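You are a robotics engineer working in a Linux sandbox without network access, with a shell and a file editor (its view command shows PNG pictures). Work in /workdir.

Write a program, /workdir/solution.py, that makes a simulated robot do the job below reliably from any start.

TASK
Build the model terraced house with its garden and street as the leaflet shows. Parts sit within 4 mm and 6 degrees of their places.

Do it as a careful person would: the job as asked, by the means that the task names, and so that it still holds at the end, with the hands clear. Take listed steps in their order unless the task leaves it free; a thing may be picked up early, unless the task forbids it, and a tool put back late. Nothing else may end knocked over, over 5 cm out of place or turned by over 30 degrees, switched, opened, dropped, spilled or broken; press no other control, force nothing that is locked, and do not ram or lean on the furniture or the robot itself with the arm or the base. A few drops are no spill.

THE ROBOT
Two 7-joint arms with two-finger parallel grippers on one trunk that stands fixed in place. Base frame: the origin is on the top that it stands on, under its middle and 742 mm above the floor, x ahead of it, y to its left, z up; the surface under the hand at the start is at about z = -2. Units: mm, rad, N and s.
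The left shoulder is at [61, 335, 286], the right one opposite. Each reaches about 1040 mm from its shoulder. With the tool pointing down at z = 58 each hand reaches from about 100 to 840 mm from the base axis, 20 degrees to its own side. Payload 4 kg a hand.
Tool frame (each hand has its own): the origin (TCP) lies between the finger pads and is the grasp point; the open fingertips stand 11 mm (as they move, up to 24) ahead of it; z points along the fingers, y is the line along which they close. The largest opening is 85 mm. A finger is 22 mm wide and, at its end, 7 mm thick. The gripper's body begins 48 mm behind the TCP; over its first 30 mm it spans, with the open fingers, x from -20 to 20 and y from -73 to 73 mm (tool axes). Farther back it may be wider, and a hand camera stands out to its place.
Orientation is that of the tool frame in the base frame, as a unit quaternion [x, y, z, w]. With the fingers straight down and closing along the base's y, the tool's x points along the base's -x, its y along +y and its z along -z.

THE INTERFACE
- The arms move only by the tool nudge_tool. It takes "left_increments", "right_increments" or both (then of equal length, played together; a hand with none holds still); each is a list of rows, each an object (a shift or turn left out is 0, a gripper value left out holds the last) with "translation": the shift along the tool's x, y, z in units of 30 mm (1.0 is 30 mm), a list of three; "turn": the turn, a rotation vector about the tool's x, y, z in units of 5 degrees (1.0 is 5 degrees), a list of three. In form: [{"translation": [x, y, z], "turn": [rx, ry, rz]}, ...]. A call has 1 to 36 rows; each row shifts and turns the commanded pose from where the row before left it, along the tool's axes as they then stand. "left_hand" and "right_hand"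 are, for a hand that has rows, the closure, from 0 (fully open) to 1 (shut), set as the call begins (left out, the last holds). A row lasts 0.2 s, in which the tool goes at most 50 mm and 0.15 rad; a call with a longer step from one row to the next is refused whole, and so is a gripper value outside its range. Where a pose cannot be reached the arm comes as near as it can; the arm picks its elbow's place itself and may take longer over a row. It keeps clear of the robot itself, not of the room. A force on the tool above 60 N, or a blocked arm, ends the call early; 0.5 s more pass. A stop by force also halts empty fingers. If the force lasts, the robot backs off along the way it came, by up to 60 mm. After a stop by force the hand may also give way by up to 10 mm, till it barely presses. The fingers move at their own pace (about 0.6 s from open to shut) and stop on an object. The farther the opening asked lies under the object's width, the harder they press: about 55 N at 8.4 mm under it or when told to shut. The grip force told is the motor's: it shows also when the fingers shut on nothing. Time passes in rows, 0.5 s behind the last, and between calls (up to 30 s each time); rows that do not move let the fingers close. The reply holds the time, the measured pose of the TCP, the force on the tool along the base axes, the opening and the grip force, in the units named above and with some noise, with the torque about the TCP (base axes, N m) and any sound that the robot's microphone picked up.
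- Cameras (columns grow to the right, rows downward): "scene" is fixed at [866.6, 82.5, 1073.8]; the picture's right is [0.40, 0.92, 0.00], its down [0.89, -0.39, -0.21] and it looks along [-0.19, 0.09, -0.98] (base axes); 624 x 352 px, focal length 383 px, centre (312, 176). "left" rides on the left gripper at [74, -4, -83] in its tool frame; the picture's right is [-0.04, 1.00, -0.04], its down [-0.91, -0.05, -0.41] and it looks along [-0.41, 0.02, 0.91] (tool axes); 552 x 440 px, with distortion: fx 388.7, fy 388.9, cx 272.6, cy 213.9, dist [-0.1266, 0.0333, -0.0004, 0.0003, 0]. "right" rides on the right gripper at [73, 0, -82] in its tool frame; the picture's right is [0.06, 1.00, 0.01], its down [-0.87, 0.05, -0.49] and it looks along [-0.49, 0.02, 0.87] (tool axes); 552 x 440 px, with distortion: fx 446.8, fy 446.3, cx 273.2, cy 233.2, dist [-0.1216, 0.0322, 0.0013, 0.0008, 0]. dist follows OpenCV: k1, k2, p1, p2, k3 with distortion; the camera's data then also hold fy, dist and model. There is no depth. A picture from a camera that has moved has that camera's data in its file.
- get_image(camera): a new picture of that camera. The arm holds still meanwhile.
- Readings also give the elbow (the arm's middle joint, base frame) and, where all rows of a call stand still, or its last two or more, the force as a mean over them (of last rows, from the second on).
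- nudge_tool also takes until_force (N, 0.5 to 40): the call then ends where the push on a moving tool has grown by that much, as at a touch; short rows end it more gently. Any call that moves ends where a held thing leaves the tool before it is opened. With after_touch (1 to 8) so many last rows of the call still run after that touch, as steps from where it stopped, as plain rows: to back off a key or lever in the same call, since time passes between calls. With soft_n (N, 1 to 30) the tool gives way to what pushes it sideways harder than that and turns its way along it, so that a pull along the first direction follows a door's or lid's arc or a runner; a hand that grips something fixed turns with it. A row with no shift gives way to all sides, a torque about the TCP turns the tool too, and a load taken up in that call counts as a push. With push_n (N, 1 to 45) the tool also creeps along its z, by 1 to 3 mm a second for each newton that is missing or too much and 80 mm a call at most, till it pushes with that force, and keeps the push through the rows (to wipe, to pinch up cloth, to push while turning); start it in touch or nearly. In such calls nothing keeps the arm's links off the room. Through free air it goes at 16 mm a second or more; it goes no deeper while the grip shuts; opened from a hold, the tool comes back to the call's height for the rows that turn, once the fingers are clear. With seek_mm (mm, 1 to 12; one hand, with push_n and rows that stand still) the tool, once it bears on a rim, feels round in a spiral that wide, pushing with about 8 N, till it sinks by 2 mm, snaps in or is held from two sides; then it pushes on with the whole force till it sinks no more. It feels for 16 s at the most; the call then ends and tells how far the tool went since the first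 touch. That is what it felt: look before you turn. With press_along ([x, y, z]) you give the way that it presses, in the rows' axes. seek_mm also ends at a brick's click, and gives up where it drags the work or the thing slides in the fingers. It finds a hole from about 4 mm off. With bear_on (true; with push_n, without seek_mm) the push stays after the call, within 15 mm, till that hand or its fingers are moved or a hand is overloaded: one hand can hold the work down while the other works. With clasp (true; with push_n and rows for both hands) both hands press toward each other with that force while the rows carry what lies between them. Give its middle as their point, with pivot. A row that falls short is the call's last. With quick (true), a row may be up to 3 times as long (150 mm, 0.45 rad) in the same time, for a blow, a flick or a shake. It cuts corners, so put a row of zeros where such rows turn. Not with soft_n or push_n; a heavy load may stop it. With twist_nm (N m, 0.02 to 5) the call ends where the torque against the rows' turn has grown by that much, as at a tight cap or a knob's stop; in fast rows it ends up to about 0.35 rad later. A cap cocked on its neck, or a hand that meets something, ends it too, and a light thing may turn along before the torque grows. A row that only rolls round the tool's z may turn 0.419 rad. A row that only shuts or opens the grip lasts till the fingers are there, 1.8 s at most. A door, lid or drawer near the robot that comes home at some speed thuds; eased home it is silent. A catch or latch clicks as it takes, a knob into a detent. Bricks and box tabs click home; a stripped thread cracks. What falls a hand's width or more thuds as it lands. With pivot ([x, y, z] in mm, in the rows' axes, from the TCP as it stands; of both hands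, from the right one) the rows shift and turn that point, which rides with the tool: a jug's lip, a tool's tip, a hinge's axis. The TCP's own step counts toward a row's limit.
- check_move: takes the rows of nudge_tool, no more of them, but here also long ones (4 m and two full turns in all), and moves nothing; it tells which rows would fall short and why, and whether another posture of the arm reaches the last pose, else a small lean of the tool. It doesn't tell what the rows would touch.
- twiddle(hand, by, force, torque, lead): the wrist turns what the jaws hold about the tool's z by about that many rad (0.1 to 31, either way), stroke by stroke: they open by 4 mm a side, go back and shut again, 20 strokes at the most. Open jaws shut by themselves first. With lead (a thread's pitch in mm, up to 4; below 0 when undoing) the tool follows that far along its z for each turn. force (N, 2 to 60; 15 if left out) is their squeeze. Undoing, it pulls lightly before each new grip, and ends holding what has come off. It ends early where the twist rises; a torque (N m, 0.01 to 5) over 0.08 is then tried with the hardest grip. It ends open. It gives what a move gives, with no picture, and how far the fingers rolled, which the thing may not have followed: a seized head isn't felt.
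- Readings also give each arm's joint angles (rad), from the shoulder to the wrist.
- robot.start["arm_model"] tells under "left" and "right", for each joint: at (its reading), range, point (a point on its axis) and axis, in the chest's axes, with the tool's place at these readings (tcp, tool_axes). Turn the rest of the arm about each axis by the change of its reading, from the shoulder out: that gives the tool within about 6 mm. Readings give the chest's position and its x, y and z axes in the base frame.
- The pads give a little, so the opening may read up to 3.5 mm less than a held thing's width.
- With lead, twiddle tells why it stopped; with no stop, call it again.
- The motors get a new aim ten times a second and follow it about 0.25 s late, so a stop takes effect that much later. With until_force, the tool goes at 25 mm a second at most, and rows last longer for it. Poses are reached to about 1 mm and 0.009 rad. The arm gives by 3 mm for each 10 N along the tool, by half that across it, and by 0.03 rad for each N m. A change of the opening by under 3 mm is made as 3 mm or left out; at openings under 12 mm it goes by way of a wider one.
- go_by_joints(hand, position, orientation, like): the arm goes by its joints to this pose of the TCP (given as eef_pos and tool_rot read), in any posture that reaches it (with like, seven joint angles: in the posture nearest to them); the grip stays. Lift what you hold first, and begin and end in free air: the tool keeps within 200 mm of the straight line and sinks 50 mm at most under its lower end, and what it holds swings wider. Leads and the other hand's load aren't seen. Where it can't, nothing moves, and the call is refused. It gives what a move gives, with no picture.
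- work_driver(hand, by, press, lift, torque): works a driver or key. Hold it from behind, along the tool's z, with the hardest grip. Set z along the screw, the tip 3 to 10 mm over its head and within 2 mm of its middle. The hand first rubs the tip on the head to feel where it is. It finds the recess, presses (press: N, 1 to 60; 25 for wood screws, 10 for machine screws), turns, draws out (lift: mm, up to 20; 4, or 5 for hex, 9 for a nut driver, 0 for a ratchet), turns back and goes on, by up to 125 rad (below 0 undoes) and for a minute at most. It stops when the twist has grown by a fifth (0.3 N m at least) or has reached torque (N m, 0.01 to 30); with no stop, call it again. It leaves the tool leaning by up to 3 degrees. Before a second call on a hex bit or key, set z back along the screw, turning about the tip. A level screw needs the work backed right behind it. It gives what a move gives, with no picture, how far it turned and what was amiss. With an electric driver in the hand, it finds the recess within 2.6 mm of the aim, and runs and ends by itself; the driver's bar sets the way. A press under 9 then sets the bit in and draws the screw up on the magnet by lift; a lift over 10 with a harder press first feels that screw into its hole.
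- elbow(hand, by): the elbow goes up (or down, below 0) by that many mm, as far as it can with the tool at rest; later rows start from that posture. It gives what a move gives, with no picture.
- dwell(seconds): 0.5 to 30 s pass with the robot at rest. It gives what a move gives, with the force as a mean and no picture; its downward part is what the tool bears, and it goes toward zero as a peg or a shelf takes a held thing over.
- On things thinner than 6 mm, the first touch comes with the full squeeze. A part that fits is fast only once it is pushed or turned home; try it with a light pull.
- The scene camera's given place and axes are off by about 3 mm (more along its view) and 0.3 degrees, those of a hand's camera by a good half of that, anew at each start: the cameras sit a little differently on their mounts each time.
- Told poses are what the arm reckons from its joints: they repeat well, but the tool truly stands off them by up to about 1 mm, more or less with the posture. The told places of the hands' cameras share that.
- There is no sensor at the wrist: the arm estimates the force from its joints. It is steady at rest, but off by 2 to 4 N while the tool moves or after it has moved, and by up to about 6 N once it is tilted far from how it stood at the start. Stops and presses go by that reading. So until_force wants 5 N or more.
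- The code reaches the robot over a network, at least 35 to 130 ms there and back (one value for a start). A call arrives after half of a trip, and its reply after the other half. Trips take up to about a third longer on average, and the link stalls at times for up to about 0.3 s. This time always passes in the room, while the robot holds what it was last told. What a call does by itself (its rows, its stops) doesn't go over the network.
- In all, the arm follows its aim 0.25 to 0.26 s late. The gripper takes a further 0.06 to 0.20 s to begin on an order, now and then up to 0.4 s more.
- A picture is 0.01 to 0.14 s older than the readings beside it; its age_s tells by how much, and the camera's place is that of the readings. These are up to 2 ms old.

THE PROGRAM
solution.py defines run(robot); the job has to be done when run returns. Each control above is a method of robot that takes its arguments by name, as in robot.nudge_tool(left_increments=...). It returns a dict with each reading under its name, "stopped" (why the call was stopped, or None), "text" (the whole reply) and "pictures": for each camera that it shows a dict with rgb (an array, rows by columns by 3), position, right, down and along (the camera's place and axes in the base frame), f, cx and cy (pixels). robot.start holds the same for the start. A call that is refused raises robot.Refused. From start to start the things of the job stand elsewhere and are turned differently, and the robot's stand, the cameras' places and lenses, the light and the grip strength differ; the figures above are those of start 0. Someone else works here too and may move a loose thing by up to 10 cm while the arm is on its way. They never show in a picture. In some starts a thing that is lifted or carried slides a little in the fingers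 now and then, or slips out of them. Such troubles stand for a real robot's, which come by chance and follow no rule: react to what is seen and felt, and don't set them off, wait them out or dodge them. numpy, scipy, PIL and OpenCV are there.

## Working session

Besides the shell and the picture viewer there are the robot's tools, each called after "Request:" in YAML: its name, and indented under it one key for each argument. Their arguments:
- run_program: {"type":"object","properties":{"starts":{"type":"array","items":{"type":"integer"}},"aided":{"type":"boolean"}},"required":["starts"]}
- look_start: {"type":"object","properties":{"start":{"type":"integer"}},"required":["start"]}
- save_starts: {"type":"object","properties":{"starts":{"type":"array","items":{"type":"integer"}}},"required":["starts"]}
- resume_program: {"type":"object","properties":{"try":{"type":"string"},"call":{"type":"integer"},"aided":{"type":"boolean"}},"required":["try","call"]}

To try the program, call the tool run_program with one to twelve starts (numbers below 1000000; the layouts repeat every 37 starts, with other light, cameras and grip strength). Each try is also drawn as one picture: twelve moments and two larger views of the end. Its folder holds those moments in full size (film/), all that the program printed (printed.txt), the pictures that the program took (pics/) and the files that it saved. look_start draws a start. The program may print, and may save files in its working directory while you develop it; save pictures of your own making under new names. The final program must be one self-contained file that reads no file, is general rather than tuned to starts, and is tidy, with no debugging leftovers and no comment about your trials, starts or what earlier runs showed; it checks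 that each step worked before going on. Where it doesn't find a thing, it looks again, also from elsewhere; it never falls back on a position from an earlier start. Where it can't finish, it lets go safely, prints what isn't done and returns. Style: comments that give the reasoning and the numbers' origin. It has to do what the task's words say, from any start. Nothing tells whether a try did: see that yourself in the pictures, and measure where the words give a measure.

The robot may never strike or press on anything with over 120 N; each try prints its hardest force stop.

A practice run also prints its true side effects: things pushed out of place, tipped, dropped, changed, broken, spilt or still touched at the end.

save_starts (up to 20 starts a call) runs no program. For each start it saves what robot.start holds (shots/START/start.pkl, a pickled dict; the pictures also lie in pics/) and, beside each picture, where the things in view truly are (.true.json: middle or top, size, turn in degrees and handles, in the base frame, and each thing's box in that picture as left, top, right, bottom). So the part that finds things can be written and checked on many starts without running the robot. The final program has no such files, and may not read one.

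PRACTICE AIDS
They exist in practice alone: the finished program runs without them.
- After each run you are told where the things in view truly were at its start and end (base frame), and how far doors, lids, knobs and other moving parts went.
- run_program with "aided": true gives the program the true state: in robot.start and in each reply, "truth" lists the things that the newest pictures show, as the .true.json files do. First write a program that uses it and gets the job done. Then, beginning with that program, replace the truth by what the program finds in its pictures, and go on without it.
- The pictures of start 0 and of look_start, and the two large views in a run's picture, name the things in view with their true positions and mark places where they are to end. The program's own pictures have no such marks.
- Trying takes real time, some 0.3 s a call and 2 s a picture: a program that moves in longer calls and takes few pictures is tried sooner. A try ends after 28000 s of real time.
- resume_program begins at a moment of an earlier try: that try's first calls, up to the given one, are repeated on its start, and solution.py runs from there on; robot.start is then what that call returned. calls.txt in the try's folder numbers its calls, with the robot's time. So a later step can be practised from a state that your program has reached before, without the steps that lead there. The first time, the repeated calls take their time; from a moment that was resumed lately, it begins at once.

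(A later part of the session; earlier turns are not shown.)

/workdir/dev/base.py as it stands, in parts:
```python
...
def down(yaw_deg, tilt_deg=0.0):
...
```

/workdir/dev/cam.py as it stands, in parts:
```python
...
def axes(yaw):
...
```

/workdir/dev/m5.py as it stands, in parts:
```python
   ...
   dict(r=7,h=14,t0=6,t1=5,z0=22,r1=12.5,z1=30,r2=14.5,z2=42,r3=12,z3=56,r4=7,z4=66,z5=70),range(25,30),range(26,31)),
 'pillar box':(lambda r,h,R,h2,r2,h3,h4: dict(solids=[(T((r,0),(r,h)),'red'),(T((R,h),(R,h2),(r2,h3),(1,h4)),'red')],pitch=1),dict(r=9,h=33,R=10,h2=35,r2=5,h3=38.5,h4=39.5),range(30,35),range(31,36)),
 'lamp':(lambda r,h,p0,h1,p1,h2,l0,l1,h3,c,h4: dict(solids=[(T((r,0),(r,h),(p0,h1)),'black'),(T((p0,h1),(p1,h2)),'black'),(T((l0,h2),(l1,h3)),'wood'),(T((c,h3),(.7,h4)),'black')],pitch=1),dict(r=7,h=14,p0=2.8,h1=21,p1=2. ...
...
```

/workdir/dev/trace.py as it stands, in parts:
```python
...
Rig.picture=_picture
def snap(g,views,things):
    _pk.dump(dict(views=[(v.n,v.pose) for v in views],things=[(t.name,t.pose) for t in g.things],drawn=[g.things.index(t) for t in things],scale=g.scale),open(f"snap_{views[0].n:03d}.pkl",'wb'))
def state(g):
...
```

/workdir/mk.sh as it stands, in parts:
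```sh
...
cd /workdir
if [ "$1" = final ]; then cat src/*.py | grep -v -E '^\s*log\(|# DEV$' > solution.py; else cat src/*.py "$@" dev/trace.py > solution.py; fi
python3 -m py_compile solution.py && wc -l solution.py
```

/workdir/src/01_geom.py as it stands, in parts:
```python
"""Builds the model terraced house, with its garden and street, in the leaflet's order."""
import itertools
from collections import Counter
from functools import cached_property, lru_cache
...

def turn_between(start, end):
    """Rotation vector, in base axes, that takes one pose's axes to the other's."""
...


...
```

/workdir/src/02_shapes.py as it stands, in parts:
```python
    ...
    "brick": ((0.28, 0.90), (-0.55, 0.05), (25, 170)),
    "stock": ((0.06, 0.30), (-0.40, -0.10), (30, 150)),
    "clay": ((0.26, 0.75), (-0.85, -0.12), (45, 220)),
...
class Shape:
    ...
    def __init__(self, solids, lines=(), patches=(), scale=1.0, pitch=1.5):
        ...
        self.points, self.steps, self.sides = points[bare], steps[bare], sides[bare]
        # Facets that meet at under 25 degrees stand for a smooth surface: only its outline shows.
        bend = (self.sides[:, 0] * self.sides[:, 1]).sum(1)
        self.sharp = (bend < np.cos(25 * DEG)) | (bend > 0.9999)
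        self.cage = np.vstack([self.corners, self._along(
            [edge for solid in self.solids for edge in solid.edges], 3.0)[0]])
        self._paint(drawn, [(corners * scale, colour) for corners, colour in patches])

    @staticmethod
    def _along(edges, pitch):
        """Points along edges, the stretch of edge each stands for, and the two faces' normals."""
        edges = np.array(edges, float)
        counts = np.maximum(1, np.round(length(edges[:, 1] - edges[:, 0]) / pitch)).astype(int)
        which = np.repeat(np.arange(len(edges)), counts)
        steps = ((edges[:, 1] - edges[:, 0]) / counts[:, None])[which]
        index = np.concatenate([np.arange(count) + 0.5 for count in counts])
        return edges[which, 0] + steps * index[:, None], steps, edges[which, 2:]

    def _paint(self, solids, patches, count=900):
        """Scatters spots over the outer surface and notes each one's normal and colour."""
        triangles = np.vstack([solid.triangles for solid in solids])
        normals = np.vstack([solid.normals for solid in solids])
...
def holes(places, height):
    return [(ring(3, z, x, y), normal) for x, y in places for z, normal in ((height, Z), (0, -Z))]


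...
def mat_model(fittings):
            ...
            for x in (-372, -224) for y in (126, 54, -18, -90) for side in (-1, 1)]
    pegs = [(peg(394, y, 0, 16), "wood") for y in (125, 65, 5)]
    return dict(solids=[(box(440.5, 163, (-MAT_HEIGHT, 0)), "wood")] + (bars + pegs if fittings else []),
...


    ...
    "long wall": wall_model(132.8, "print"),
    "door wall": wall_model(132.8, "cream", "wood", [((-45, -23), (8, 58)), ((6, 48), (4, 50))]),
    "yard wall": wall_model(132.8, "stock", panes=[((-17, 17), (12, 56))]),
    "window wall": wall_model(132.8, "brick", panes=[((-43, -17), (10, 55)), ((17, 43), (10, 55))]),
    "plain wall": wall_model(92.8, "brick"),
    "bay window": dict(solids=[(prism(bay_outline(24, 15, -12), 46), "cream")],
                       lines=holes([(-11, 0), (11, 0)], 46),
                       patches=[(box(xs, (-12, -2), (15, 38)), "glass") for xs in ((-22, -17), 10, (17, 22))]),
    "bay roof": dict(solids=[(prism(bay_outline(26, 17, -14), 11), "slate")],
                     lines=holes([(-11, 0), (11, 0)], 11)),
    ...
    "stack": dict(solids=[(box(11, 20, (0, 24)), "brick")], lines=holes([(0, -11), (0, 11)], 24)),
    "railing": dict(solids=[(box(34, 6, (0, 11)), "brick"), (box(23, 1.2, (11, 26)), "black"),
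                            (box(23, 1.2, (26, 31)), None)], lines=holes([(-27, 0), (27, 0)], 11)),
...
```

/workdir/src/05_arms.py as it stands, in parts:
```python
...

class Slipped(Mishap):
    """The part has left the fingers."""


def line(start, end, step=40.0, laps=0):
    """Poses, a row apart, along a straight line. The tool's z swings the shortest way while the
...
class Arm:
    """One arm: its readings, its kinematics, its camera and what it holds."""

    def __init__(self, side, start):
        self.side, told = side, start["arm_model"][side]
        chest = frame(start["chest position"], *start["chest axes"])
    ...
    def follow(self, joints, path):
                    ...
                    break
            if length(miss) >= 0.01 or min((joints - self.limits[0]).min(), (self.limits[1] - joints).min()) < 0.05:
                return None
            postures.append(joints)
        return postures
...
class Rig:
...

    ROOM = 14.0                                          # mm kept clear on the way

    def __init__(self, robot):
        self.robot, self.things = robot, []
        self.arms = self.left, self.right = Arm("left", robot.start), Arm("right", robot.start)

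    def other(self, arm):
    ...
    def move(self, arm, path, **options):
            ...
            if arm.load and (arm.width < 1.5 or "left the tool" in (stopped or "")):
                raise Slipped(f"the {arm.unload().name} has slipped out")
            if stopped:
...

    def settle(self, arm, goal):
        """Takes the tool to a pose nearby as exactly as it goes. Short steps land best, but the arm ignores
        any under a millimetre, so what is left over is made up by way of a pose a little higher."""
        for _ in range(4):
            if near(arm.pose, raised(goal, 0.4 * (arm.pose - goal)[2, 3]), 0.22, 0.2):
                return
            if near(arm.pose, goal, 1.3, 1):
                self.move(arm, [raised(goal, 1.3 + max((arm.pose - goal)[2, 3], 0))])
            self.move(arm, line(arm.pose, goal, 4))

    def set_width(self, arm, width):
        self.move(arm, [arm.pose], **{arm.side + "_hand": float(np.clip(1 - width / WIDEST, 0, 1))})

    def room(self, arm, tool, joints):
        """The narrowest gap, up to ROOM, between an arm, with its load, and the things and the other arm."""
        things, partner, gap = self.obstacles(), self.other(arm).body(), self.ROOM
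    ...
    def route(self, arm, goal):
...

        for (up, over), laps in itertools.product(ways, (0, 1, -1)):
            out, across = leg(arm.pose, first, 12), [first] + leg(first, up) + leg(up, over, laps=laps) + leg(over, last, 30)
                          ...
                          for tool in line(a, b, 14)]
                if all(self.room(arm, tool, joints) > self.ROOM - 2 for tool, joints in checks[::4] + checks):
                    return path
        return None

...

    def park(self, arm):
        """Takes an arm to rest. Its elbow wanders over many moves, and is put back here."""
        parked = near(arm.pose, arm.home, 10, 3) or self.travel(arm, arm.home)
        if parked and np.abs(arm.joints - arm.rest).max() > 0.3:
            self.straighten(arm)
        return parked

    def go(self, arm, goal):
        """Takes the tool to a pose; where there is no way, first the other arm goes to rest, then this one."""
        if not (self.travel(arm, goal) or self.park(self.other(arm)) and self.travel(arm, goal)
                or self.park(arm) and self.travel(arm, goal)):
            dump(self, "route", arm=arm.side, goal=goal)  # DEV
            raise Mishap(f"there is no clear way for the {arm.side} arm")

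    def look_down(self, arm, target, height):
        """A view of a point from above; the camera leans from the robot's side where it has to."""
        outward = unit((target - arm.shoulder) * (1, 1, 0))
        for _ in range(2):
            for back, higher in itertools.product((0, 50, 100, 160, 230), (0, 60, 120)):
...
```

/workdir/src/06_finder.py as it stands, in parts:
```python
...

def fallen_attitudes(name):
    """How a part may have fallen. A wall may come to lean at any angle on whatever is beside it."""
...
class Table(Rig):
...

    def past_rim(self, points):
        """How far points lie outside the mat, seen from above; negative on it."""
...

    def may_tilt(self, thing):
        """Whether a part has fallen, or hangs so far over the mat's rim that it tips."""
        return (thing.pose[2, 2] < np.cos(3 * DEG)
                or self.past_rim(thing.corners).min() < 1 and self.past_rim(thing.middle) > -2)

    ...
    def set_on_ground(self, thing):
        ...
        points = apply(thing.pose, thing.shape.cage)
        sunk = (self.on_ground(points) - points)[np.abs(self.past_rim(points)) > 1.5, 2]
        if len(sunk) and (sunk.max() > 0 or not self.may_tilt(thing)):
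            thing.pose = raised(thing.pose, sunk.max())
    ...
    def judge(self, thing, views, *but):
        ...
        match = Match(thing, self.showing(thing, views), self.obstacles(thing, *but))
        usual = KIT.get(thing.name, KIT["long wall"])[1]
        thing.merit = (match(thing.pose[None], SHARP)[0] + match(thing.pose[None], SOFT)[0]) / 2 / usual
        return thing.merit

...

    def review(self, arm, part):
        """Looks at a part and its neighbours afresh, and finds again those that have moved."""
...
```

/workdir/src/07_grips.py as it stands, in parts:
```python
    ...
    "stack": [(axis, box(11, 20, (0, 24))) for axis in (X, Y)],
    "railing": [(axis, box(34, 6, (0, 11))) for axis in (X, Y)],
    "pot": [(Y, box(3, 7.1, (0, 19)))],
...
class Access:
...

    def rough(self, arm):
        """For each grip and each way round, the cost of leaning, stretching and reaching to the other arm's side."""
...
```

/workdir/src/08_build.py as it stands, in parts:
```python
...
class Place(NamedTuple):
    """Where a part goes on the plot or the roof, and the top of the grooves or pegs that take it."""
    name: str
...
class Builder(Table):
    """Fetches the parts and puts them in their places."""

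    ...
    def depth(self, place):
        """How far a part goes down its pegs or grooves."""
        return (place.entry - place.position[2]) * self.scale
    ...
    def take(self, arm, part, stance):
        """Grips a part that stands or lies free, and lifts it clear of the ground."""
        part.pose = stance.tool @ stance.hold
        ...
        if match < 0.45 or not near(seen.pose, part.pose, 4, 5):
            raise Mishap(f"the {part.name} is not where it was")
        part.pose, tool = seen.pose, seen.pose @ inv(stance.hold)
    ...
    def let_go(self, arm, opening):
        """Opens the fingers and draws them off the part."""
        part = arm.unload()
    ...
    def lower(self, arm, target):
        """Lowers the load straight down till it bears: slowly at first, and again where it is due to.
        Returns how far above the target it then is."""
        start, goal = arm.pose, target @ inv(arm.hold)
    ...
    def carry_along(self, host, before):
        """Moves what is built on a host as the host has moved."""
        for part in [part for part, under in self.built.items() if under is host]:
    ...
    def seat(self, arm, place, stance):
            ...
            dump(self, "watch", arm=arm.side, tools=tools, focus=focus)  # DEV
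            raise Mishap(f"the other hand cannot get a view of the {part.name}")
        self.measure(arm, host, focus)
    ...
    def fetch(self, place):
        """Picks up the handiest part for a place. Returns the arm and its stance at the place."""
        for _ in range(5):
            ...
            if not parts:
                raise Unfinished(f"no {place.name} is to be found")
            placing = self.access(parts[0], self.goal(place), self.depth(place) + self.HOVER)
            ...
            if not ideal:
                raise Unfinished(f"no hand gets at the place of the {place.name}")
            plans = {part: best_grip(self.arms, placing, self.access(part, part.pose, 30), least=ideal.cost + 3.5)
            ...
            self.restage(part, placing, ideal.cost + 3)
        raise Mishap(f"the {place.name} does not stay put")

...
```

View /workdir/tmp/a.png

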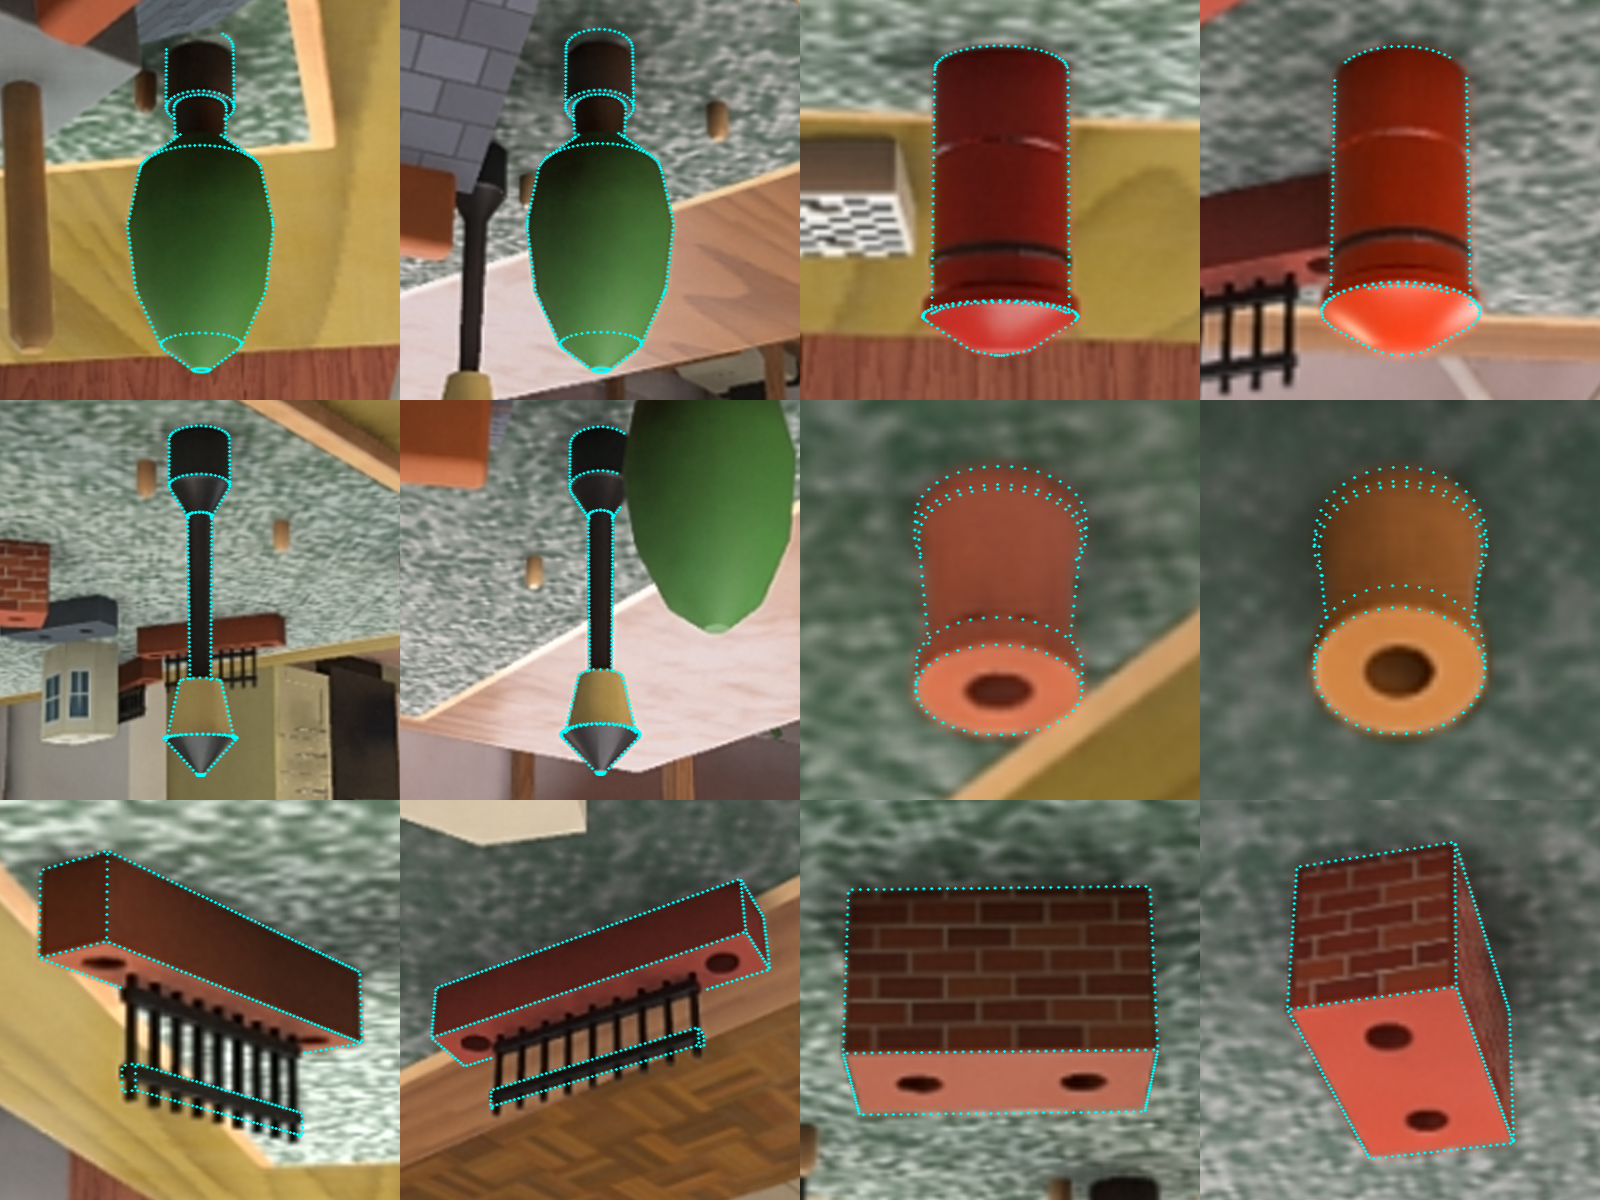

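```bash
cd /workdir && python3 - <<'E'
import sys; sys.path.insert(0,'dev')
from ed import *
f='src/02_shapes.py'
cut(f,'    "railing": dict(solids','}\n\n\nROUND','''    "railing": dict(solids=[(box(34, 6, (0, 12.7)), "brick"), (box(22.5, 1.2, (12.7, 29)), "black"),
                            (box(22.5, 1.2, (29, 32)), None)], lines=holes([(-27, 0), (27, 0)], 12.7)),
    "pot": dict(solids=[(turned([(7.6, 0), (7.6, 2), (6.7, 4)]), "clay"), (turned([(6.7, 4), (6, 16)]), "clay"),
                        (turned([(7.2, 16), (7.2, 19)]), "clay")], lines=holes([(0, 0)], 19)),
    "pillar box": dict(solids=[(turned([(9, 0), (9, 32.5)]), "red"),
                               (turned([(10.2, 32.5), (10.2, 34.3), (4.3, 38.4), (1, 39.3)]), "red")]),
    "tree": dict(solids=[(turned([(7.2, 0), (7.2, 13)]), "bark"), (turned([(5.6, 13), (5, 22)]), "bark"),
                         (turned([(4, 20), (9, 24), (12.6, 29), (14.7, 40), (12.7, 54), (7.8, 65), (1.5, 70)]), "leaf")]),
    "lamp": dict(solids=[(turned([(7.3, 0), (7.3, 13), (2.9, 20)]), "black"), (turned([(2.9, 20), (2.4, 60)]), "black"),
                         (turned([(4.8, 60), (7.4, 73)]), "wood"), (turned([(8.3, 73), (0.7, 81)]), "black")]),
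''')
sub(f,'''    "stock":''','''    "bark": ((0.10, 0.60), (-0.40, 0.05), (0, 90)),
    "stock":''')
sub(f,'under 25 degrees','under 29 degrees'); sub(f,'np.cos(25 * DEG)','np.cos(29 * DEG)')
sub(f,'for edge in solid.edges], 3.0)[0]])','for edge in solid.edges], max(pitch, 3))[0]])')
sub(f,'(peg(394, y, 0, 16), "wood")','(peg(394, y, 0, SHORT_PEG), "wood")')
f='src/07_grips.py'
cut(f,'    "railing": [','}\n\n\n@lru','''    "railing": [(axis, box(34, 6, (0, 12.7))) for axis in (X, Y)],
    "pot": [(Y, box(3, 7.3, (0, 19)))],
    "pillar box": [(Y, box(3, 10.2, (24, 40)))],
    "tree": [(Y, box(4, 14.7, (31, 49)))],
    "lamp": [(Y, box(4, 7.3, (0, 13))), (Y, box(2.5, 2.8, (20, 60))), (Y, box(2, 8.3, (66, 80)))],
''')
f='src/05_arms.py'
sub(f,'''class Slipped(Mishap):
    """The part has left the fingers."""


''','')
sub(f,'raise Slipped(','raise Mishap(')
sub(f,'''            if length(miss) >= 0.01 or min((joints - self.limits[0]).min(), (self.limits[1] - joints).min()) < 0.05:
                return None
''','''            spare = min((joints - self.limits[0]).min(), (self.limits[1] - joints).min())
            if length(miss) >= 0.01 or spare < 0.05 or np.abs(points[:, 1]).max() > self.ASIDE:
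                return None
''')
sub(f,'''    """One arm: its readings, its kinematics, its camera and what it holds."""
''','''    """One arm: its readings, its kinematics, its camera and what it holds."""

    ASIDE = 615.0       # the joints stay over the table, 1.2 m long, because furniture stands close beside it
''')
cut(f,'    def settle(','    def set_width','''    def settle(self, arm, goal):
        """Takes the tool to a pose nearby as exactly as it goes, which is to about half a millimetre. On each
        base axis the arm saves up steps of under 1 mm or half a degree, so it goes by a pose aside on all."""
        if not near(arm.pose, goal, 4, 2):
            self.move(arm, line(arm.pose, goal, 6) + [goal])
        for _ in range(4):
            turn = turn_between(arm.pose, goal)
            askew = np.abs(turn).max() > 0.3 * DEG
            if length((arm.pose - goal)[:3, 3] * (1, 1, 0.4)) < 0.55 and not askew:
                return
            end = about(goal, -turn * (not askew))
            aside = pose((2.3, 2.3, 2.3)) @ about(end, np.full(3, 1.1 * DEG * askew))
            self.move(arm, [aside, aside, end, end, end])

''')
sub(f,'''        self.robot, self.things = robot, []
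''','''        self.robot, self.things = robot, []
        self.ceiling = 110.0                             # over the tallest part, wherever it may have been put
''')
sub(f,'''                if all(self.room(arm, tool, joints) > self.ROOM - 2 for tool, joints in checks[::4] + checks):
                    return path
''','''                if all(clear(tool, joints) for tool, joints in checks[::4] + checks):
                    return path
''')
sub(f,'''        for (up, over), laps in itertools''','''        def clear(tool, joints):
            afield = min(length((tool - end)[:2, 3]) for end in (first, last)) > 60
            low = min(piece.corners[:, 2].min() for piece in arm.body(tool, joints)) < self.CEILING
            return not (afield and low) and self.room(arm, tool, joints) > self.ROOM - 2

        for (up, over), laps in itertools''')
sub(f,'''        self.ceiling = 110.0                             # over the tallest part, wherever it may have been put
''','')
sub(f,'''    ROOM = 14.0                                          # mm kept clear on the way
''','''    ROOM = 14.0                                          # mm kept clear on the way
    CEILING = 115.0                                      # clears any loose part, wherever it may have been put
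''')
cut(f,'    def park(','    def go(','''    def park(self, arm):
        """Takes an arm to rest. Its elbow wanders over many moves, and is put back here."""
        parked = near(arm.pose, arm.home, 10, 3) or self.travel(arm, arm.home)
        if parked and np.abs(arm.joints - arm.rest).max() > 0.3:
            self.straighten(arm)
        return parked

    def clear_away(self):
        """Takes both arms to rest. One that finds no clear way feels its way upward first."""
        for _ in range(6):
            stuck = [arm for arm in 2 * self.arms if not self.park(arm)]
            for arm in [arm for arm in self.arms if stuck.count(arm) == 2]:
                if arm.pose[2, 3] > 330:
                    self.straighten(arm)
                else:
                    self.move(arm, line(arm.pose, arm.within_reach(raised(arm.pose, 70)), 5), until_force=8)

''')
sub('src/01_geom.py','''def turn_between(''','''def about(matrix, turn):
    """The pose turned where it stands, by a rotation vector in base axes."""
    return pose(matrix[:3, 3], turn) @ pose(-matrix[:3, 3]) @ matrix


def turn_between(''')
f='src/06_finder.py'
cut(f,'    def past_rim(','    def may_tilt','''    @staticmethod
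    def past_rim(points, board):
        """How far points lie outside the mat or the plot, seen from above; negative on it."""
        return (np.abs(apply(inv(board.pose), points)) - board.shape.high)[..., :2].max(-1)

    def on_ground(self, points):
        """The points on the plot, the mat or the table that lie under these."""
        points = np.array(points, float)
        points[..., 2] = np.select([self.past_rim(points, board) < 0 for board in (self.plot, self.mat)],
                                   [self.plot.pose[2, 3], self.mat.pose[2, 3]], self.leaflet.pose[2, 3])
        return points

''')
sub(f,'self.past_rim(thing.corners).min() < 1 and self.past_rim(thing.middle) > -2','self.past_rim(thing.corners, self.mat).min() < 1 and self.past_rim(thing.middle, self.mat) > -2')
sub(f,'''        sunk = (self.on_ground(points) - points)[np.abs(self.past_rim(points)) > 1.5, 2]
''','''        off_rims = np.min([np.abs(self.past_rim(points, board)) for board in (self.plot, self.mat)], axis=0) > 2
        sunk = (self.on_ground(points) - points)[off_rims, 2]
''')
cut(f,'    def review(',None,'''    def review(self, arm, part, lost=False):
        """Looks at a part and its neighbours afresh, and finds again those that have moved, or the part
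        itself if it is lost. Says whether all was as thought."""
        view, gone = self.look_down(arm, self.on_ground(part.middle), 290), [part] * lost
        for thing in self.loose() if view else ():
            whole = len(view.outline(thing, self.obstacles())[0]) / len(view.outline(thing, None)[0])
            if thing not in gone and whole > (0.4 if thing is part else 0.85):
                trial = thing.at(thing.pose)
                search(trial, [view], self.obstacles(thing), Play([], trial.pose, (1, 1, 0.3), 0), (SOFT, SHARP), 30)
                if self.judge(trial, [view], thing) < (FOUND if thing is part else 0.75 * FOUND):
                    gone.append(thing)
                if thing is part or trial.merit < 0.7: log("  review", thing.name, round(whole, 2), round(trial.merit, 2), (trial.pose - thing.pose)[:3, 3], view.n)  # DEV
        if gone:
            self.find_again(gone)
        return not gone

    def find_again(self, gone):
        """Looks for things round about where they last were, then farther afield."""
        for thing in gone:
            self.things.remove(thing)
            self.missing.append(thing.name if thing.name in KIT else "long wall")
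        known, spots = list(self.things), self.on_ground([thing.middle for thing in gone])
        centre = (spots.min(0) + spots.max(0)) / 2
        for radius in length(spots - centre).max() + np.array([125, 200]):
            if self.missing:
                targets = centre + ring(radius * 0.55, 0, sides=5)[:-1]
                views = [self.look_down(self.nearer_arm(centre), target, 260 + radius / 2) for target in targets]
                views, places = [view for view in views if view], lattice(radius, radius, 4)
                self.find_parts(views, centre + places[length(places) < radius], True)
                self.tell_walls_apart(views)
        if self.missing:
            self.find_anywhere()
        # A lying wall looks much the same either way up, but its foot has stayed near where it stood.
        feet = np.array([thing.pose[:2, 3] for thing in gone])
        for wall in [thing for thing in self.loose() if thing not in known and thing.name.endswith("wall")]:
            upended = wall.pose @ pose(2 * wall.shape.middle, np.pi * Y)
            wall.pose = min(wall.pose, upended, key=lambda way: length(feet - way[:2, 3]).min() + 2 * way[2, 3])

    def find_anywhere(self):
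        """Looks all over the mat, and around it, for the parts that are missing."""
        views = self.look_over(0.1)
        self.find_parts(views, apply(self.mat.pose, lattice(*(self.mat.shape.high[:2] + 160), 4)), True)
        self.tell_walls_apart(views)
''')
E
git -C /workdir status >/dev/null 2>&1 || echo nogit
cat > src/08_handling.py <<'E'


# ---------------------------------------------------------------------------------------------
# Picking parts up and putting them down
# ---------------------------------------------------------------------------------------------

class Handler(Table):
    """Gets a part into a hand, however it lies, with a grip that will do for its place."""

    LIFT = 30.0                                          # mm straight up, which clears the mat's fittings

    def access(self, part, where, rise, also=()):
        return Access(part.at(where), self.scale, [*self.obstacles(part), *also], rise)

    def sight(self, arm, part, stance, standoff, play):
        """Brings the open hand close to a part, and makes sure of the part's pose from there, within the play.
        Returns the tool's pose for the grip."""
        self.set_width(arm, min(stance.opening + 25, WIDEST))      # wider at first, to see past the fingers
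        self.go(arm, backed(stance.tool, standoff))
        self.move(arm, [arm.pose])
        view, others, expected = self.picture(arm), self.obstacles(part), stance.tool @ stance.hold
        seen = part.at(expected)
        play.members = [seen]
        search(seen, [view], others, play, (BROAD, SOFT, SOFT), 80)
        fit([seen], [view], [play], others, (4, 3, 2))
        match = likelihood(seen, [view], others) / usual_match(part.name)
        log("  hover", view.n, round(match, 2), seen.middle - part.at(expected).middle, turn_between(expected, seen.pose) / DEG)
        snap(self, [view], [part], seen.pose)  # DEV
        if match < 0.45 or not near(seen.pose, expected, 3.5 * play.spread[0], 6):
            raise Mishap(f"the {part.name} is not where it was")
        part.pose = seen.pose
        self.set_width(arm, stance.opening)
        return seen.pose @ inv(stance.hold)

    def grip(self, arm, part, stance, tool):
        """Brings the fingers gently round a part, and shuts them on it."""
        way_in = line(arm.pose, backed(tool, 25), 5) + line(backed(tool, 25), tool, 4)
        self.move(arm, way_in + [tool], until_force=8)
        if near(arm.pose, tool, 2.5, 2):
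            tips = apply(tool, box(PAD_HALF_WIDTH, stance.width / 2, [fingertip(stance.width)] * 2))
            clear = (tips - self.on_ground(tips))[:, 2].min()
            if clear < 2:
                # A flat part leaves no height to spare, so the ground is felt for. The tips swing down as they shut.
                swing = (fingertip(stance.width) - fingertip(arm.width)) * -tool[2, 2]
                if self.move(arm, line(arm.pose, raised(arm.pose, -clear - swing - 4), 1.3), until_force=6):
                    log("  ground", round(arm.pose[2, 3] - (tool[2, 3] - clear - swing), 2))
                    tool = raised(tool, arm.pose[2, 3] + swing + 0.5 - tool[2, 3])
                self.move(arm, [raised(arm.pose, tool[2, 3] - arm.pose[2, 3] + extra) for extra in (2.5, 1.3, 0, 0)])
            self.set_width(arm, 0)
            log("  shut", arm.width, round(stance.width, 1), (arm.pose - tool)[:3, 3])
            # The opening may read up to 3.5 mm less than the width held.
            if max(stance.width - 3.5, 1.5) < arm.width < stance.width + 2:
                arm.load, arm.grip, arm.hold = part, stance.hold, stance.hold
                return
            self.set_width(arm, stance.opening)
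        self.move(arm, line(arm.pose, backed(arm.pose, 45), 10))
        raise Mishap(f"the fingers did not get a proper hold of the {part.name}")

    def take(self, arm, part, stance):
        """Grips a part that stands or lies free, and lifts it clear of the ground."""
        inside = fingertip(stance.opening) - apply(stance.hold, part.shape.corners)[:, 2].min()
        tool = self.sight(arm, part, stance, min(inside, 45) + 20, Play([], pose(part.middle), (1.3, 1.3, 0), (0, 0, 1)))
        self.grip(arm, part, stance, tool)
        unstuck = raised(arm.pose, 6)
        self.move(arm, line(arm.pose, unstuck, 2) + line(unstuck, raised(arm.pose, self.LIFT), 6))

    def let_go(self, arm, opening):
        """Opens the fingers and draws them off the part."""
        part = arm.unload()
        self.set_width(arm, opening)
        self.move(arm, line(arm.pose, backed(arm.pose, 45), 10))
        return part

    def lower(self, arm, target):
        """Lowers the load straight down till it bears: slowly at first, and again where it is due to.
        Returns how far above the target it then is."""
        start, goal = arm.pose, target @ inv(arm.hold)
        drop = start[2, 3] - goal[2, 3]
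        depths = [0.0]
        while depths[-1] < drop + 4:
            depths.append(depths[-1] + (3.5 if 7 < depths[-1] < drop - 12 else 1.2))
        before = arm.force  # DEV
        for first in range(1, len(depths), 12):          # each call steers back onto the line
            stretch = [raised(start, -depth) for depth in depths[first:first + 12]]
            # A touch just as a call ends shows only in the height.
            if self.move(arm, stretch, until_force=6) or arm.pose[2, 3] > stretch[-1][2, 3] + 1.5:
                break
        log("  lower", round(drop, 1), "left", round(arm.pose[2, 3] - goal[2, 3], 1), arm.force - before, (arm.pose - start)[:2, 3])
        return arm.pose[2, 3] - goal[2, 3]

    def stages(self, part):
        """Upright poses for a part, at various headings, on free spots of the mat within easy reach."""
        spots = apply(self.mat.pose, lattice(*(self.mat.shape.high[:2] - 45), 20))
        taken = np.vstack([apply(other.pose, other.shape.cage[::3]) for other in self.obstacles(part)])
        taken = taken[taken[:, 2] > self.mat.pose[2, 3] + 3, :2]
        room = np.array([length(taken - spot[:2]).min() for spot in spots]) - length(part.shape.high[:2])
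        stretch = np.min([length(spots - arm.shoulder) for arm in self.arms], axis=0)
        cost = stretch / 4 + length(spots - self.plot.middle) / 8 - np.minimum(room, 50)
        cost[(room < 15) | (self.past_rim(spots, self.plot) < 0)] = np.inf
        for _ in range(5):
            spot = spots[cost.argmin()]
            for heading in np.arange(0, period(part.name) or 0.1, np.pi / 4) if np.isfinite(cost.min()) else ():
                stage = pose(spot - self.plot.pose[:3, 3]) @ self.plot.pose @ pose(turn=heading * Z)
                if self.free(part.at(stage), part):
                    yield stage
            cost[length(spots - spot) < 60] = np.inf

    def put_aside(self, arm):
        """Stands the load on a free spot."""
        opening = min(arm.width + 16, WIDEST)
        for stage, way in itertools.product(self.stages(arm.load), symmetries(arm.load.name)):
            tool = stage @ way @ inv(arm.hold)
            if arm.hand(raised(tool, 3), opening).gap(self.obstacles(), 2) >= 2 and self.travel(arm, raised(tool, 20)):
                self.lower(arm, stage @ way)
                self.let_go(arm, opening)
                return
        raise Mishap(f"there is no room to put the {arm.load.name} down")

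    def restage(self, part, placing, least):
        """Stands a part on a free spot, so turned that one grip takes it from there to its place. Says whether
        there is such a spot."""
        picking = self.access(part, part.pose, self.LIFT)
        for stage in self.stages(part):
            staging = self.access(part, stage, self.LIFT)
            plan = best_grip(self.arms, staging, picking)
            if plan and best_grip(self.arms, placing, staging, least=least):
                _, arm, (down, up) = plan
                log(" restage", stage[:3, 3], arm.side)
                self.take(arm, part, up)
                self.go(arm, raised(down.tool, 20))
                self.lower(arm, down.tool @ down.hold)
                self.let_go(arm, down.opening).pose = stage
                return True
        return False

    def hand_over(self, part, placing):
        """Picks a lying part up with one hand, and passes it to the other. Returns that arm and its stance at
        the place, or None where the part has no room for two hands."""
        picking, options = self.access(part, part.pose, self.LIFT), []
        for taker, giver in (self.arms, self.arms[::-1]):
            # They meet high between the arms, with the part's top toward the taker and its upper side toward the giver.
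            toward = [np.sign(arm.shoulder[1]) * Y + Z for arm in (taker, giver)]
            turn = Rotation.align_vectors(toward, [Z, part.pose[2, :3] + 0.01 * Y], [1, 0.001])[0].as_rotvec()
            meeting = pose((520, 0, 300), turn) @ pose(-part.shape.middle)
            fingers = Shape([(box(24, 25, (0, 150)) + part.shape.middle, "black")])      # room for the taker
            giving = best_grip([giver], picking, self.access(part, meeting, 0, [Thing("hand", fingers, meeting)]))
            if giving:
                hand = giver.hand(giving.stances[1].tool, giving.stances[1].opening)
                widened = [hand.at(hand.pose @ pose(aside * X)) for aside in (-12, 12)]
                taking = best_grip([taker], placing, self.access(part, meeting, 0, widened))
                options += [(giving, taking)] * bool(taking)
        if not options:
            return None
        giving, taking = min(options, key=lambda plans: plans[0].cost + plans[1].cost)
        (_, giver, (up, give)), (_, taker, (down, take)) = giving, taking
        log(" handover", giver.side, round(giving.cost, 2), round(taking.cost, 2), inv(up.hold)[:3, 3], inv(take.hold)[:3, 3], take.tool[:3, 2])
        self.take(giver, part, up)
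        self.park(taker)
        self.go(giver, give.tool)
        play = Play([], pose(part.at(take.tool @ take.hold).middle - take.tool[:3, 3]) @ take.tool, (2.5, 2.5, 1), 1)
        self.grip(taker, part, take, self.sight(taker, part, take, 70, play))
        self.let_go(giver, give.opening)
        self.move(taker, line(taker.pose, backed(taker.pose, 50), 15))
        self.park(giver)
        return taker, down
E
rm src/08_build.py; cat > src/09_build.py <<'E'


# ---------------------------------------------------------------------------------------------
# The build
# ---------------------------------------------------------------------------------------------

class Place(NamedTuple):
    """Where a part goes on the plot or the roof, and the top of the grooves or pegs that take it."""
    name: str
    position: tuple
    entry: float
    host: str = "plot"
    heading: float = 0.0


def storey(height, front, back):
    return [*[Place("plain wall", (side * HALF_FRONT, HOUSE_Y, height), POST_TOP, heading=np.pi / 2) for side in (1, -1)],
            Place(front, (0, HOUSE_Y - HALF_SIDE, height), POST_TOP), Place(back, (0, HOUSE_Y + HALF_SIDE, height), POST_TOP)]


# The leaflet's steps 2 to 10. Of step 3 the path comes first, while there is room beside it.
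LEAFLET = [
    *storey(0, "door wall", "yard wall"),
    Place("path", (*PATH, 0), SHORT_PEG),
    Place("bay window", (*BAY, 0), LONG_PEG),
    Place("bay roof", (*BAY, 46), LONG_PEG),
    *storey(WALL_HEIGHT, "window wall", "window wall"),
    Place("roof", (0, HOUSE_Y, POST_TOP - PLUG), POST_TOP),
    Place("stack", (CHIMNEY_X, 0, CHIMNEY_Z), CHIMNEY_PEG, "roof"),
    *[Place("pot", (CHIMNEY_X, side, CHIMNEY_Z + 24), CHIMNEY_PEG, "roof") for side in (-11, 11)],
    *[Place("railing", (*where, 0), SHORT_PEG) for where in RAILINGS],
    Place("tree", (*TREE, 0), SHORT_PEG),
    Place("pillar box", (*PILLAR_BOX, 0), SHORT_PEG),
    Place("lamp", (*LAMP, 0), SHORT_PEG),
]


class Builder(Handler):
    """Fetches the parts and puts them in their places."""

    HOVER, POISE = 18.0, 3.0                             # mm over the pegs or grooves for the first and last look

    def __init__(self, robot):
        super().__init__(robot)
        self.part = None                                 # the part being worked on
        self.tried_grips, self.tried_sights = [], []     # in this step; a new attempt prefers others

    def host(self, place):
        return next(thing for thing in self.things if thing.name == place.host)

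    def goal(self, place):
        return self.host(place).pose @ pose(np.array(place.position) * self.scale, place.heading * Z)

    def depth(self, place):
        """How far a part goes down its pegs or grooves."""
        return (place.entry - place.position[2]) * self.scale

    # --- Measuring a part against its place ---

    def watch(self, arm, tools, focus):
        """Brings the other hand's camera to where it sees the load and the focus points from the side, clear of
        this arm at all of these poses."""
        watcher, target, things = self.other(arm), focus.mean(0), self.obstacles()
        postures = arm.follow(arm.joints, tools) or [arm.joints] * len(tools)
        pieces = [piece for tool, joints in zip(tools, postures) for piece in arm.body(tool, joints)]
        part, own_sight, options = pieces[3], unit(target - (tools[0] @ arm.mount)[:3, 3]), []
        for bearing, rise in itertools.product(np.arange(0, 360, 15) * DEG, np.array([22, 32, 42, 55]) * DEG):
            out = np.cos(rise) * np.array([np.cos(bearing), np.sin(bearing), np.tan(rise)])
            seen = [in_sight(target + 300 * out, points, part, things + pieces[:3]).mean()
                    for points in (focus, apply(part.pose, part.shape.points[:60]))]
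            poor = (out @ own_sight) ** 2 - 2 * seen[0] - 3 * np.sqrt(seen[1])
            poor += sum(0.7 * (out @ sight > 0.95) for sight in self.tried_sights)
            for distance, roll in itertools.product((210, 260, 320, 390), (0, 1, -1)):
                # The camera hangs upside down, which keeps the wrist high.
                post = watcher.looking(target + distance * out, target, roll * np.cross(out, Z) - Z)
                if watcher.stretch(post) < -15:
                    low = max(self.CEILING - watcher.hand(post, WIDEST).corners[:, 2].min(), 0)
                    options.append((poor + distance / 250 + rise / 2 + 0.15 * abs(roll) + low / 80, out, post))
        if watcher.width < WIDEST - 3:
            self.set_width(watcher, WIDEST)
        for cost, out, post in sorted(options, key=lambda option: option[0]):
            hand = watcher.hand(post)
            if (hand.gap(things, 30) >= 30 and hand.gap(pieces, 50) >= 50 and watcher.strain([post], things) < 0.5
                    and all(piece.gap(pieces, 50) >= 50 for piece in watcher.body(post, watcher.postures([post])[0]))
                    and self.travel(watcher, post)):
                log("  watch", round(cost, 2), (post @ watcher.mount)[:3, 3] - target)
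                self.move(watcher, [watcher.pose])
                self.tried_sights.append(out)
                return
        dump(self, "watch", arm=arm.side, tools=tools, focus=focus)  # DEV
        raise Mishap(f"the other hand cannot get a view of the {part.name}")

    def carry_along(self, host, before):
        """Moves what is built on a host as the host has moved."""
        for part in [part for part, under in self.built.items() if under is host]:
            was, part.pose = part.pose, host.pose @ inv(before) @ part.pose
            self.carry_along(part, was)

    def both_views(self, arm, host):
        """Views from this hand and the other. The two arms disagree by a few mm, so the host is put where this
        hand sees it, and the other's view is shifted to agree."""
        own, side, before = self.picture(arm), self.picture(self.other(arm)), host.pose
        others, rounds = [thing for thing in self.things if thing is not host], (BROAD, SOFT, SOFT, SHARP, SHARP)
        search(host, [own], others, Play([], pose(arm.pose[:3, 3]), (1.5, 1.5, 0), (0, 0, 0.4)), rounds, 80)
        self.carry_along(host, before)
        seen = host.at(host.pose)
        search(seen, [side], others, Play([], host.pose, 2, 0), rounds, 80)
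        side.pose = host.pose @ inv(seen.pose) @ side.pose
        side.hands[0].pose = side.pose @ inv(side.arm.mount)
        return own, side

    def measure(self, arm, host, focus):
        """Finds how the load sits in the fingers and where its place is. Both are taken from the same two
        pictures, so that the cameras' and the arms' own errors cancel."""
        part, spot, pinch = arm.load, pose(focus.mean(0)), backed(arm.pose, 8 - fingertip(arm.width))
        # Flat pads let a part slide and pivot between them; only a round one can also tilt toward either.
        wobble = 1.0 if part.name in ROUND else 0.0
        slip = arm.hold @ inv(arm.grip)
        slip = pose(slip[:3, 3] * (1, wobble, 1), turn_between(np.eye(4), slip) * (wobble, 1, wobble))
        part.pose = arm.pose @ slip @ arm.grip
        was, first = arm.pose @ arm.grip, host.pose  # DEV
        views = own, side = self.both_views(arm, host)
        guesses, before = (part.at(part.pose), part.at(raised(arm.pose @ arm.grip, -3))), host.pose
        part.pose = max(guesses, key=lambda guess: search(
            guess, views, self.obstacles(), Play([], pinch, (1.5, 0.3, 4), (wobble, 2 + wobble, wobble)),
            (BROAD, BROAD, SOFT, SOFT, SHARP, SHARP), 150)).pose
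        fit([part, host], views, [Play([part], pinch, (1.5, 0.3, 1.5), (wobble, 1.5, wobble)),
                                  Play([host], spot, (1.5, 1.5, 0.3), (0, 0, 0.5)),
                                  Play([own], pinch, 0.2, 0.03), Play([side], spot, 1.0, 0.1)],
            self.things, (3, 2, 2, 1.5, 1.5), focus)
        log("  measure", own.n, "part", (part.pose - was)[:3, 3], turn_between(was, part.pose) / DEG, "host", (host.pose - first)[:3, 3], round(turn_between(first, host.pose)[2] / DEG, 2), "side", apply(side.pose @ inv(side.arm.pose @ side.arm.mount), spot[:3, 3]) - spot[:3, 3], "m", np.array([likelihood(t, [v], self.things) for t in (part, host) for v in views]))
        arm.hold = inv(arm.pose) @ part.pose
        self.carry_along(host, before)
        snap(self, views, [part, host])  # DEV

    def in_place(self, part, views):
        """Whether the views show a part where it belongs."""
        trial = part.at(part.pose)
        search(trial, views, self.obstacles(part), Play([], pose(part.middle), 0.8, 0.3), (SOFT, SOFT, SHARP), 60)
        log("  in place", part.name, views[0].n, round(self.judge(trial, views, part), 2), (trial.pose - part.pose)[:3, 3])
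        snap(self, views, [part], trial.pose)  # DEV
        return self.judge(trial, views, part) > 0.3

    # --- One step of the leaflet ---

    def seat(self, arm, place, stance, nudges):
        """Carries the load to its place, lines it up, and lowers it; where it bears too early, it tries again
        with each of the nudges to the side. Says whether the part went home."""
        part, host, depth = arm.load, self.host(place), self.depth(place)
        way_round = min(symmetries(part.name),
                        key=lambda way: length(turn_between(self.goal(place) @ way, stance.tool @ stance.hold)))

        def target(height=0.0):
            return raised(self.goal(place) @ way_round, height)

        def tool(height):
            return target(height) @ inv(arm.hold)

        foot = part.shape.corners[part.shape.corners[:, 2] < 0.1]
        focus = np.vstack([apply(target(depth + gap), foot[::1 + len(foot) // 8]) for gap in (0.5, 4)])
        self.go(arm, tool(depth + self.HOVER))
        self.watch(arm, [tool(depth + 4), tool(depth + self.HOVER), tool(0)], focus)
        self.measure(arm, host, focus)
        for nudge in nudges:
            for _ in range(3):                           # till two measurings in a row agree
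                poised = tool(depth + self.POISE)
                self.move(arm, line(arm.pose, poised, 6) + [poised])
                self.measure(arm, host, focus)
                if near(poised @ arm.hold, target(depth + self.POISE), 1.0, 1.0):
                    break
            self.settle(arm, pose(nudge) @ tool(depth + self.POISE))
            log("  off", (arm.pose @ arm.hold - target(depth + self.POISE))[:3, 3], turn_between(target(), arm.pose @ arm.hold) / DEG)
            short, before = self.lower(arm, target()), depth - 2
            while 3 < short < before - 2:                # it has gone in, and merely rubs
                short, before = self.lower(arm, target()), short
            home = short < min(4.5, depth / 2)
            if home and part.name in ROUND:              # it may have swung aside, and come down next to its peg
                self.measure(arm, host, focus)
                home = length((part.pose - target())[:2, 3]) < 4
            if home:
                return True
            self.move(arm, line(arm.pose, raised(arm.pose, depth + 8 - short), 5))
        return False

    def fetch(self, place):
        """Picks up the handiest part for a place. Returns the arm and its stance at the place."""
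        for _ in range(5):
            parts = [part for part in self.loose() if part.name == place.name]
            if not parts:
                self.find_anywhere()
                raise Mishap(f"no {place.name} is to be found")
            placing = self.access(parts[0], self.goal(place), self.depth(place) + self.HOVER)
            placing.shun(self.tried_grips)
            ideal = best_grip(self.arms, placing)
            if not ideal:
                raise Unfinished(f"no hand gets at the place of the {place.name}")
            plans = {part: best_grip(self.arms, placing, self.access(part, part.pose, self.LIFT), least=ideal.cost + 3.5)
                     for part in parts}
            self.part = part = min(parts, key=lambda part: plans[part].cost if plans[part] else np.inf)
            if not self.review(plans[part].arm if plans[part] else self.nearer_arm(part.middle), part):
                self.clear_away()
            elif plans[part]:
                _, arm, (down, up) = plans[part]
                log(" plan", arm.side, part.middle, "w", round(up.width), "tip", apply(inv(up.hold), fingertip(up.width) * Z), "cost", round(up.cost, 2), round(down.cost, 2), "z", down.tool[:3, 2])
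                self.tried_grips.append(inv(up.hold))
                self.take(arm, part, up)
                return arm, down
            else:
                passed = place.name.endswith("wall") and self.hand_over(part, placing)
                if passed:
                    return passed
                if not self.restage(part, placing, ideal.cost + 3):
                    raise Mishap(f"no hand can bring the {place.name} to its place")
                self.clear_away()
        raise Mishap(f"the {place.name} does not stay put")

    def attempt(self, place):
        """Fetches a part, seats it, lets it go and makes sure that it stays."""
        arm, stance = self.fetch(place)
        # Grooves and holes take a part that is up to 0.8 mm off, so the nudges are about that far apart.
        rounds = np.zeros((2, 3)), [np.zeros(3), *ring(0.9, 0, sides=4)[1:]], [np.zeros(3), *ring(1.7, 0, sides=7)[1:]]
        if not any(self.seat(arm, place, stance, nudges) for nudges in rounds):
            raise Mishap(f"the {place.name} does not go in")
        part = self.let_go(arm, stance.opening)
        self.built[part], part.pose = self.host(place), self.goal(place)
        stays = self.in_place(part, self.both_views(arm, self.host(place)))
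        self.clear_away()
        if not stays:
            log("  DOUBT")

    def recover(self):
        """Empties the hands, and finds again the part that a mishap befell, and whatever it has upset."""
        for arm in self.arms:
            if arm.load:
                self.park(self.other(arm))
                self.put_aside(arm)
        if self.part in self.loose():
            self.part.pose[2, 3] += (self.on_ground(self.part.corners) - self.part.corners)[:, 2].max()
        self.clear_away()
        if self.part in self.loose():
            self.review(self.nearer_arm(self.part.middle), self.part, lost=True)
            self.clear_away()

    def step(self, place):
        """Puts one part in its place, beginning afresh after each mishap."""
        self.part, self.tried_grips, self.tried_sights, trouble = None, [], [], None
        for _ in range(6):
            try:
                if trouble:
                    self.recover()
                log("==", place.name)
                dump(self, "step")  # DEV
                return self.attempt(place)
            except (Mishap, self.robot.Refused) as mishap:
                log("MISHAP", mishap)
                trouble = mishap
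        raise Unfinished(trouble)

    def build(self):
        try:
            self.survey()
            for place in LEAFLET[len(self.built):]:
                self.step(place)
        except (Unfinished, self.robot.Refused) as trouble:
            left = ", ".join(place.name for place in LEAFLET[len(self.built):])
            print(f"Not finished: {trouble}. Not in place: {left}.")
            with contextlib.suppress(Mishap, self.robot.Refused):
                self.part = None
                self.recover()
        else:
            print("The house is built.")


def run(robot):
    Builder(robot).build()
E
python3 - <<'E'
import sys; sys.path.insert(0,'dev')
from ed import *
sub('src/01_geom.py','import itertools\n','import contextlib\nimport itertools\n')
f='src/06_finder.py'
sub(f,'''def fallen_attitudes(''','''def usual_match(name):
    return KIT.get(name, KIT["long wall"])[1]


def fallen_attitudes(''')
sub(f,'''        usual = KIT.get(thing.name, KIT["long wall"])[1]
''','')
sub(f,'/ 2 / usual\n','/ 2 / usual_match(thing.name)\n')
sub('src/07_grips.py','''    def rough(self, arm):''','''    def shun(self, tools):
        """Makes grips the poorer, the more their attitude is like that of these."""
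        for tool in tools:
            unlike = ((self.grips - tool)[:, :3, :3] ** 2).sum((1, 2))
            self.poorness = self.poorness + 0.5 * np.exp(-unlike / 0.05)

    def rough(self, arm):''')
sub('dev/trace.py','''def snap(g,views,things):
    _pk.dump(dict(views=[(v.n,v.pose) for v in views],things=[(t.name,t.pose) for t in g.things]''','''def snap(g,views,things,at=None):
    _pk.dump(dict(views=[(v.n,v.pose) for v in views],things=[(t.name,at if at is not None and t is things[0] else t.pose) for t in g.things]''')
E
./mk.sh; cat dev/p2.py | head -40; cat dev/f2.py | head -30
```

```text
nogit
2061 solution.py
from lib import *
s=0.94
plot=Thing('plot',model('plot',s),np.eye(4)); T=[plot]
for pl in LEAFLET[:7]: T.append(Thing(pl.name,model(pl.name,s),pose(np.array(pl.position)*s,pl.heading*Z)))
part=T.pop(); w=52*s
for tilt in (0,5,7.5,10,15):
  for yc in (1,2,3,4,5):
    z=np.array([0,np.sin(tilt*DEG),-np.cos(tilt*DEG)]); tool=pointing((0,0,0),z,-Y)
    # back corner of the tip at y=yc; front corner 1 mm above the underside
    back=apply(tool,(-11,0,fingertip(w))); front=apply(tool,(11,0,fingertip(w)))
    tool=part.pose@pose((0,yc-back[1],1-front[2]))@tool
    print(tilt,yc,'contact h',round(11*s-(back[2]-front[2]+1),1),[np.array([Thing('h',hand_shape(round(w+sp)),t).gap(T,10) for t in (tool,raised(tool,15),backed(tool,5))]) for sp in (1,5,8)])
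from lib import *
def survey(run,parts=True):
    r=Replay(run); g=r.rig=Table(r); g.dbg={}; t=time.time()
    sv=r.view(0); g.lay_out(sv)
    g.right.trim_camera(r.view(1)); g.left.trim_camera(r.view(10))
    V=[r.view(i) for i in range(2,19) if i!=10]; g.measure_kit(V); t1=time.time()
    if parts: g.find_parts(V,90)
    print(run,'time',round(t1-t,1),round(time.time()-t1,1),'scale',g.scale,round(np.sum(sv.truth[0]['size'][:2])/460,3))
    return r,g,V,sv
def compare(g,V):
    T={}
    for v in V:
        for t in v.truth: T[t['name'],round(t['centre'][0]/8),round(t['centre'][1]/8)]=t
    for t in T.values():
        n=NAMES.get(t['name'],t['name']); c=np.array(t['centre'])
        C=[x for x in g.things if x.name==n or (x.name=='long wall' and n in LONG_WALLS) or x.name in n]
        if not C: print('  NONE',t); continue
        x=min(C,key=lambda x:length(x.middle-c)); p=period(x.name)/DEG; dy=(np.arctan2(x.pose[1,0],x.pose[0,0])/DEG-t['yaw']+p/2)%p-p/2 if p else 0
        tilt=np.arccos(min(1,x.pose[2,2]))/DEG
        if length(x.middle-c)>3 or abs(dy)>2 or abs(tilt-t['tilt'])>2: print('  OFF',n,c,x.middle-c,round(dy,1),round(tilt,1),t['tilt'],round(x.merit,2))
if __name__=='__main__':
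    ims=[]
    for st in sys.argv[2:]:
        r,g,V,sv=survey(f'008_start{st}'); compare(g,[sv]+V)
        print('  ',' '.join(f"{n[:7]}:{d[KIT[n]-1]:.2f}/{(d+[0])[KIT[n]]:.2f}".replace('0.','.') for n,d in g.dbg.items() if len(d)>=KIT[n]),flush=True)
        pickle.dump(([(t.name,t.pose) for t in g.things],g.scale,[a.trim for a in g.arms]),open(f'../tmp/w{st}.pkl','wb'))
        for t in g.things:
            if t.name in ('tree','lamp','pillar box','railing','leaflet'): ims.append(overlay((g.showing(t,V)+V)[t.name!='leaflet'],[t],g.things,crop=True,size=260))
    mont(ims,6,f'../tmp/{sys.argv[1]}.png')
```

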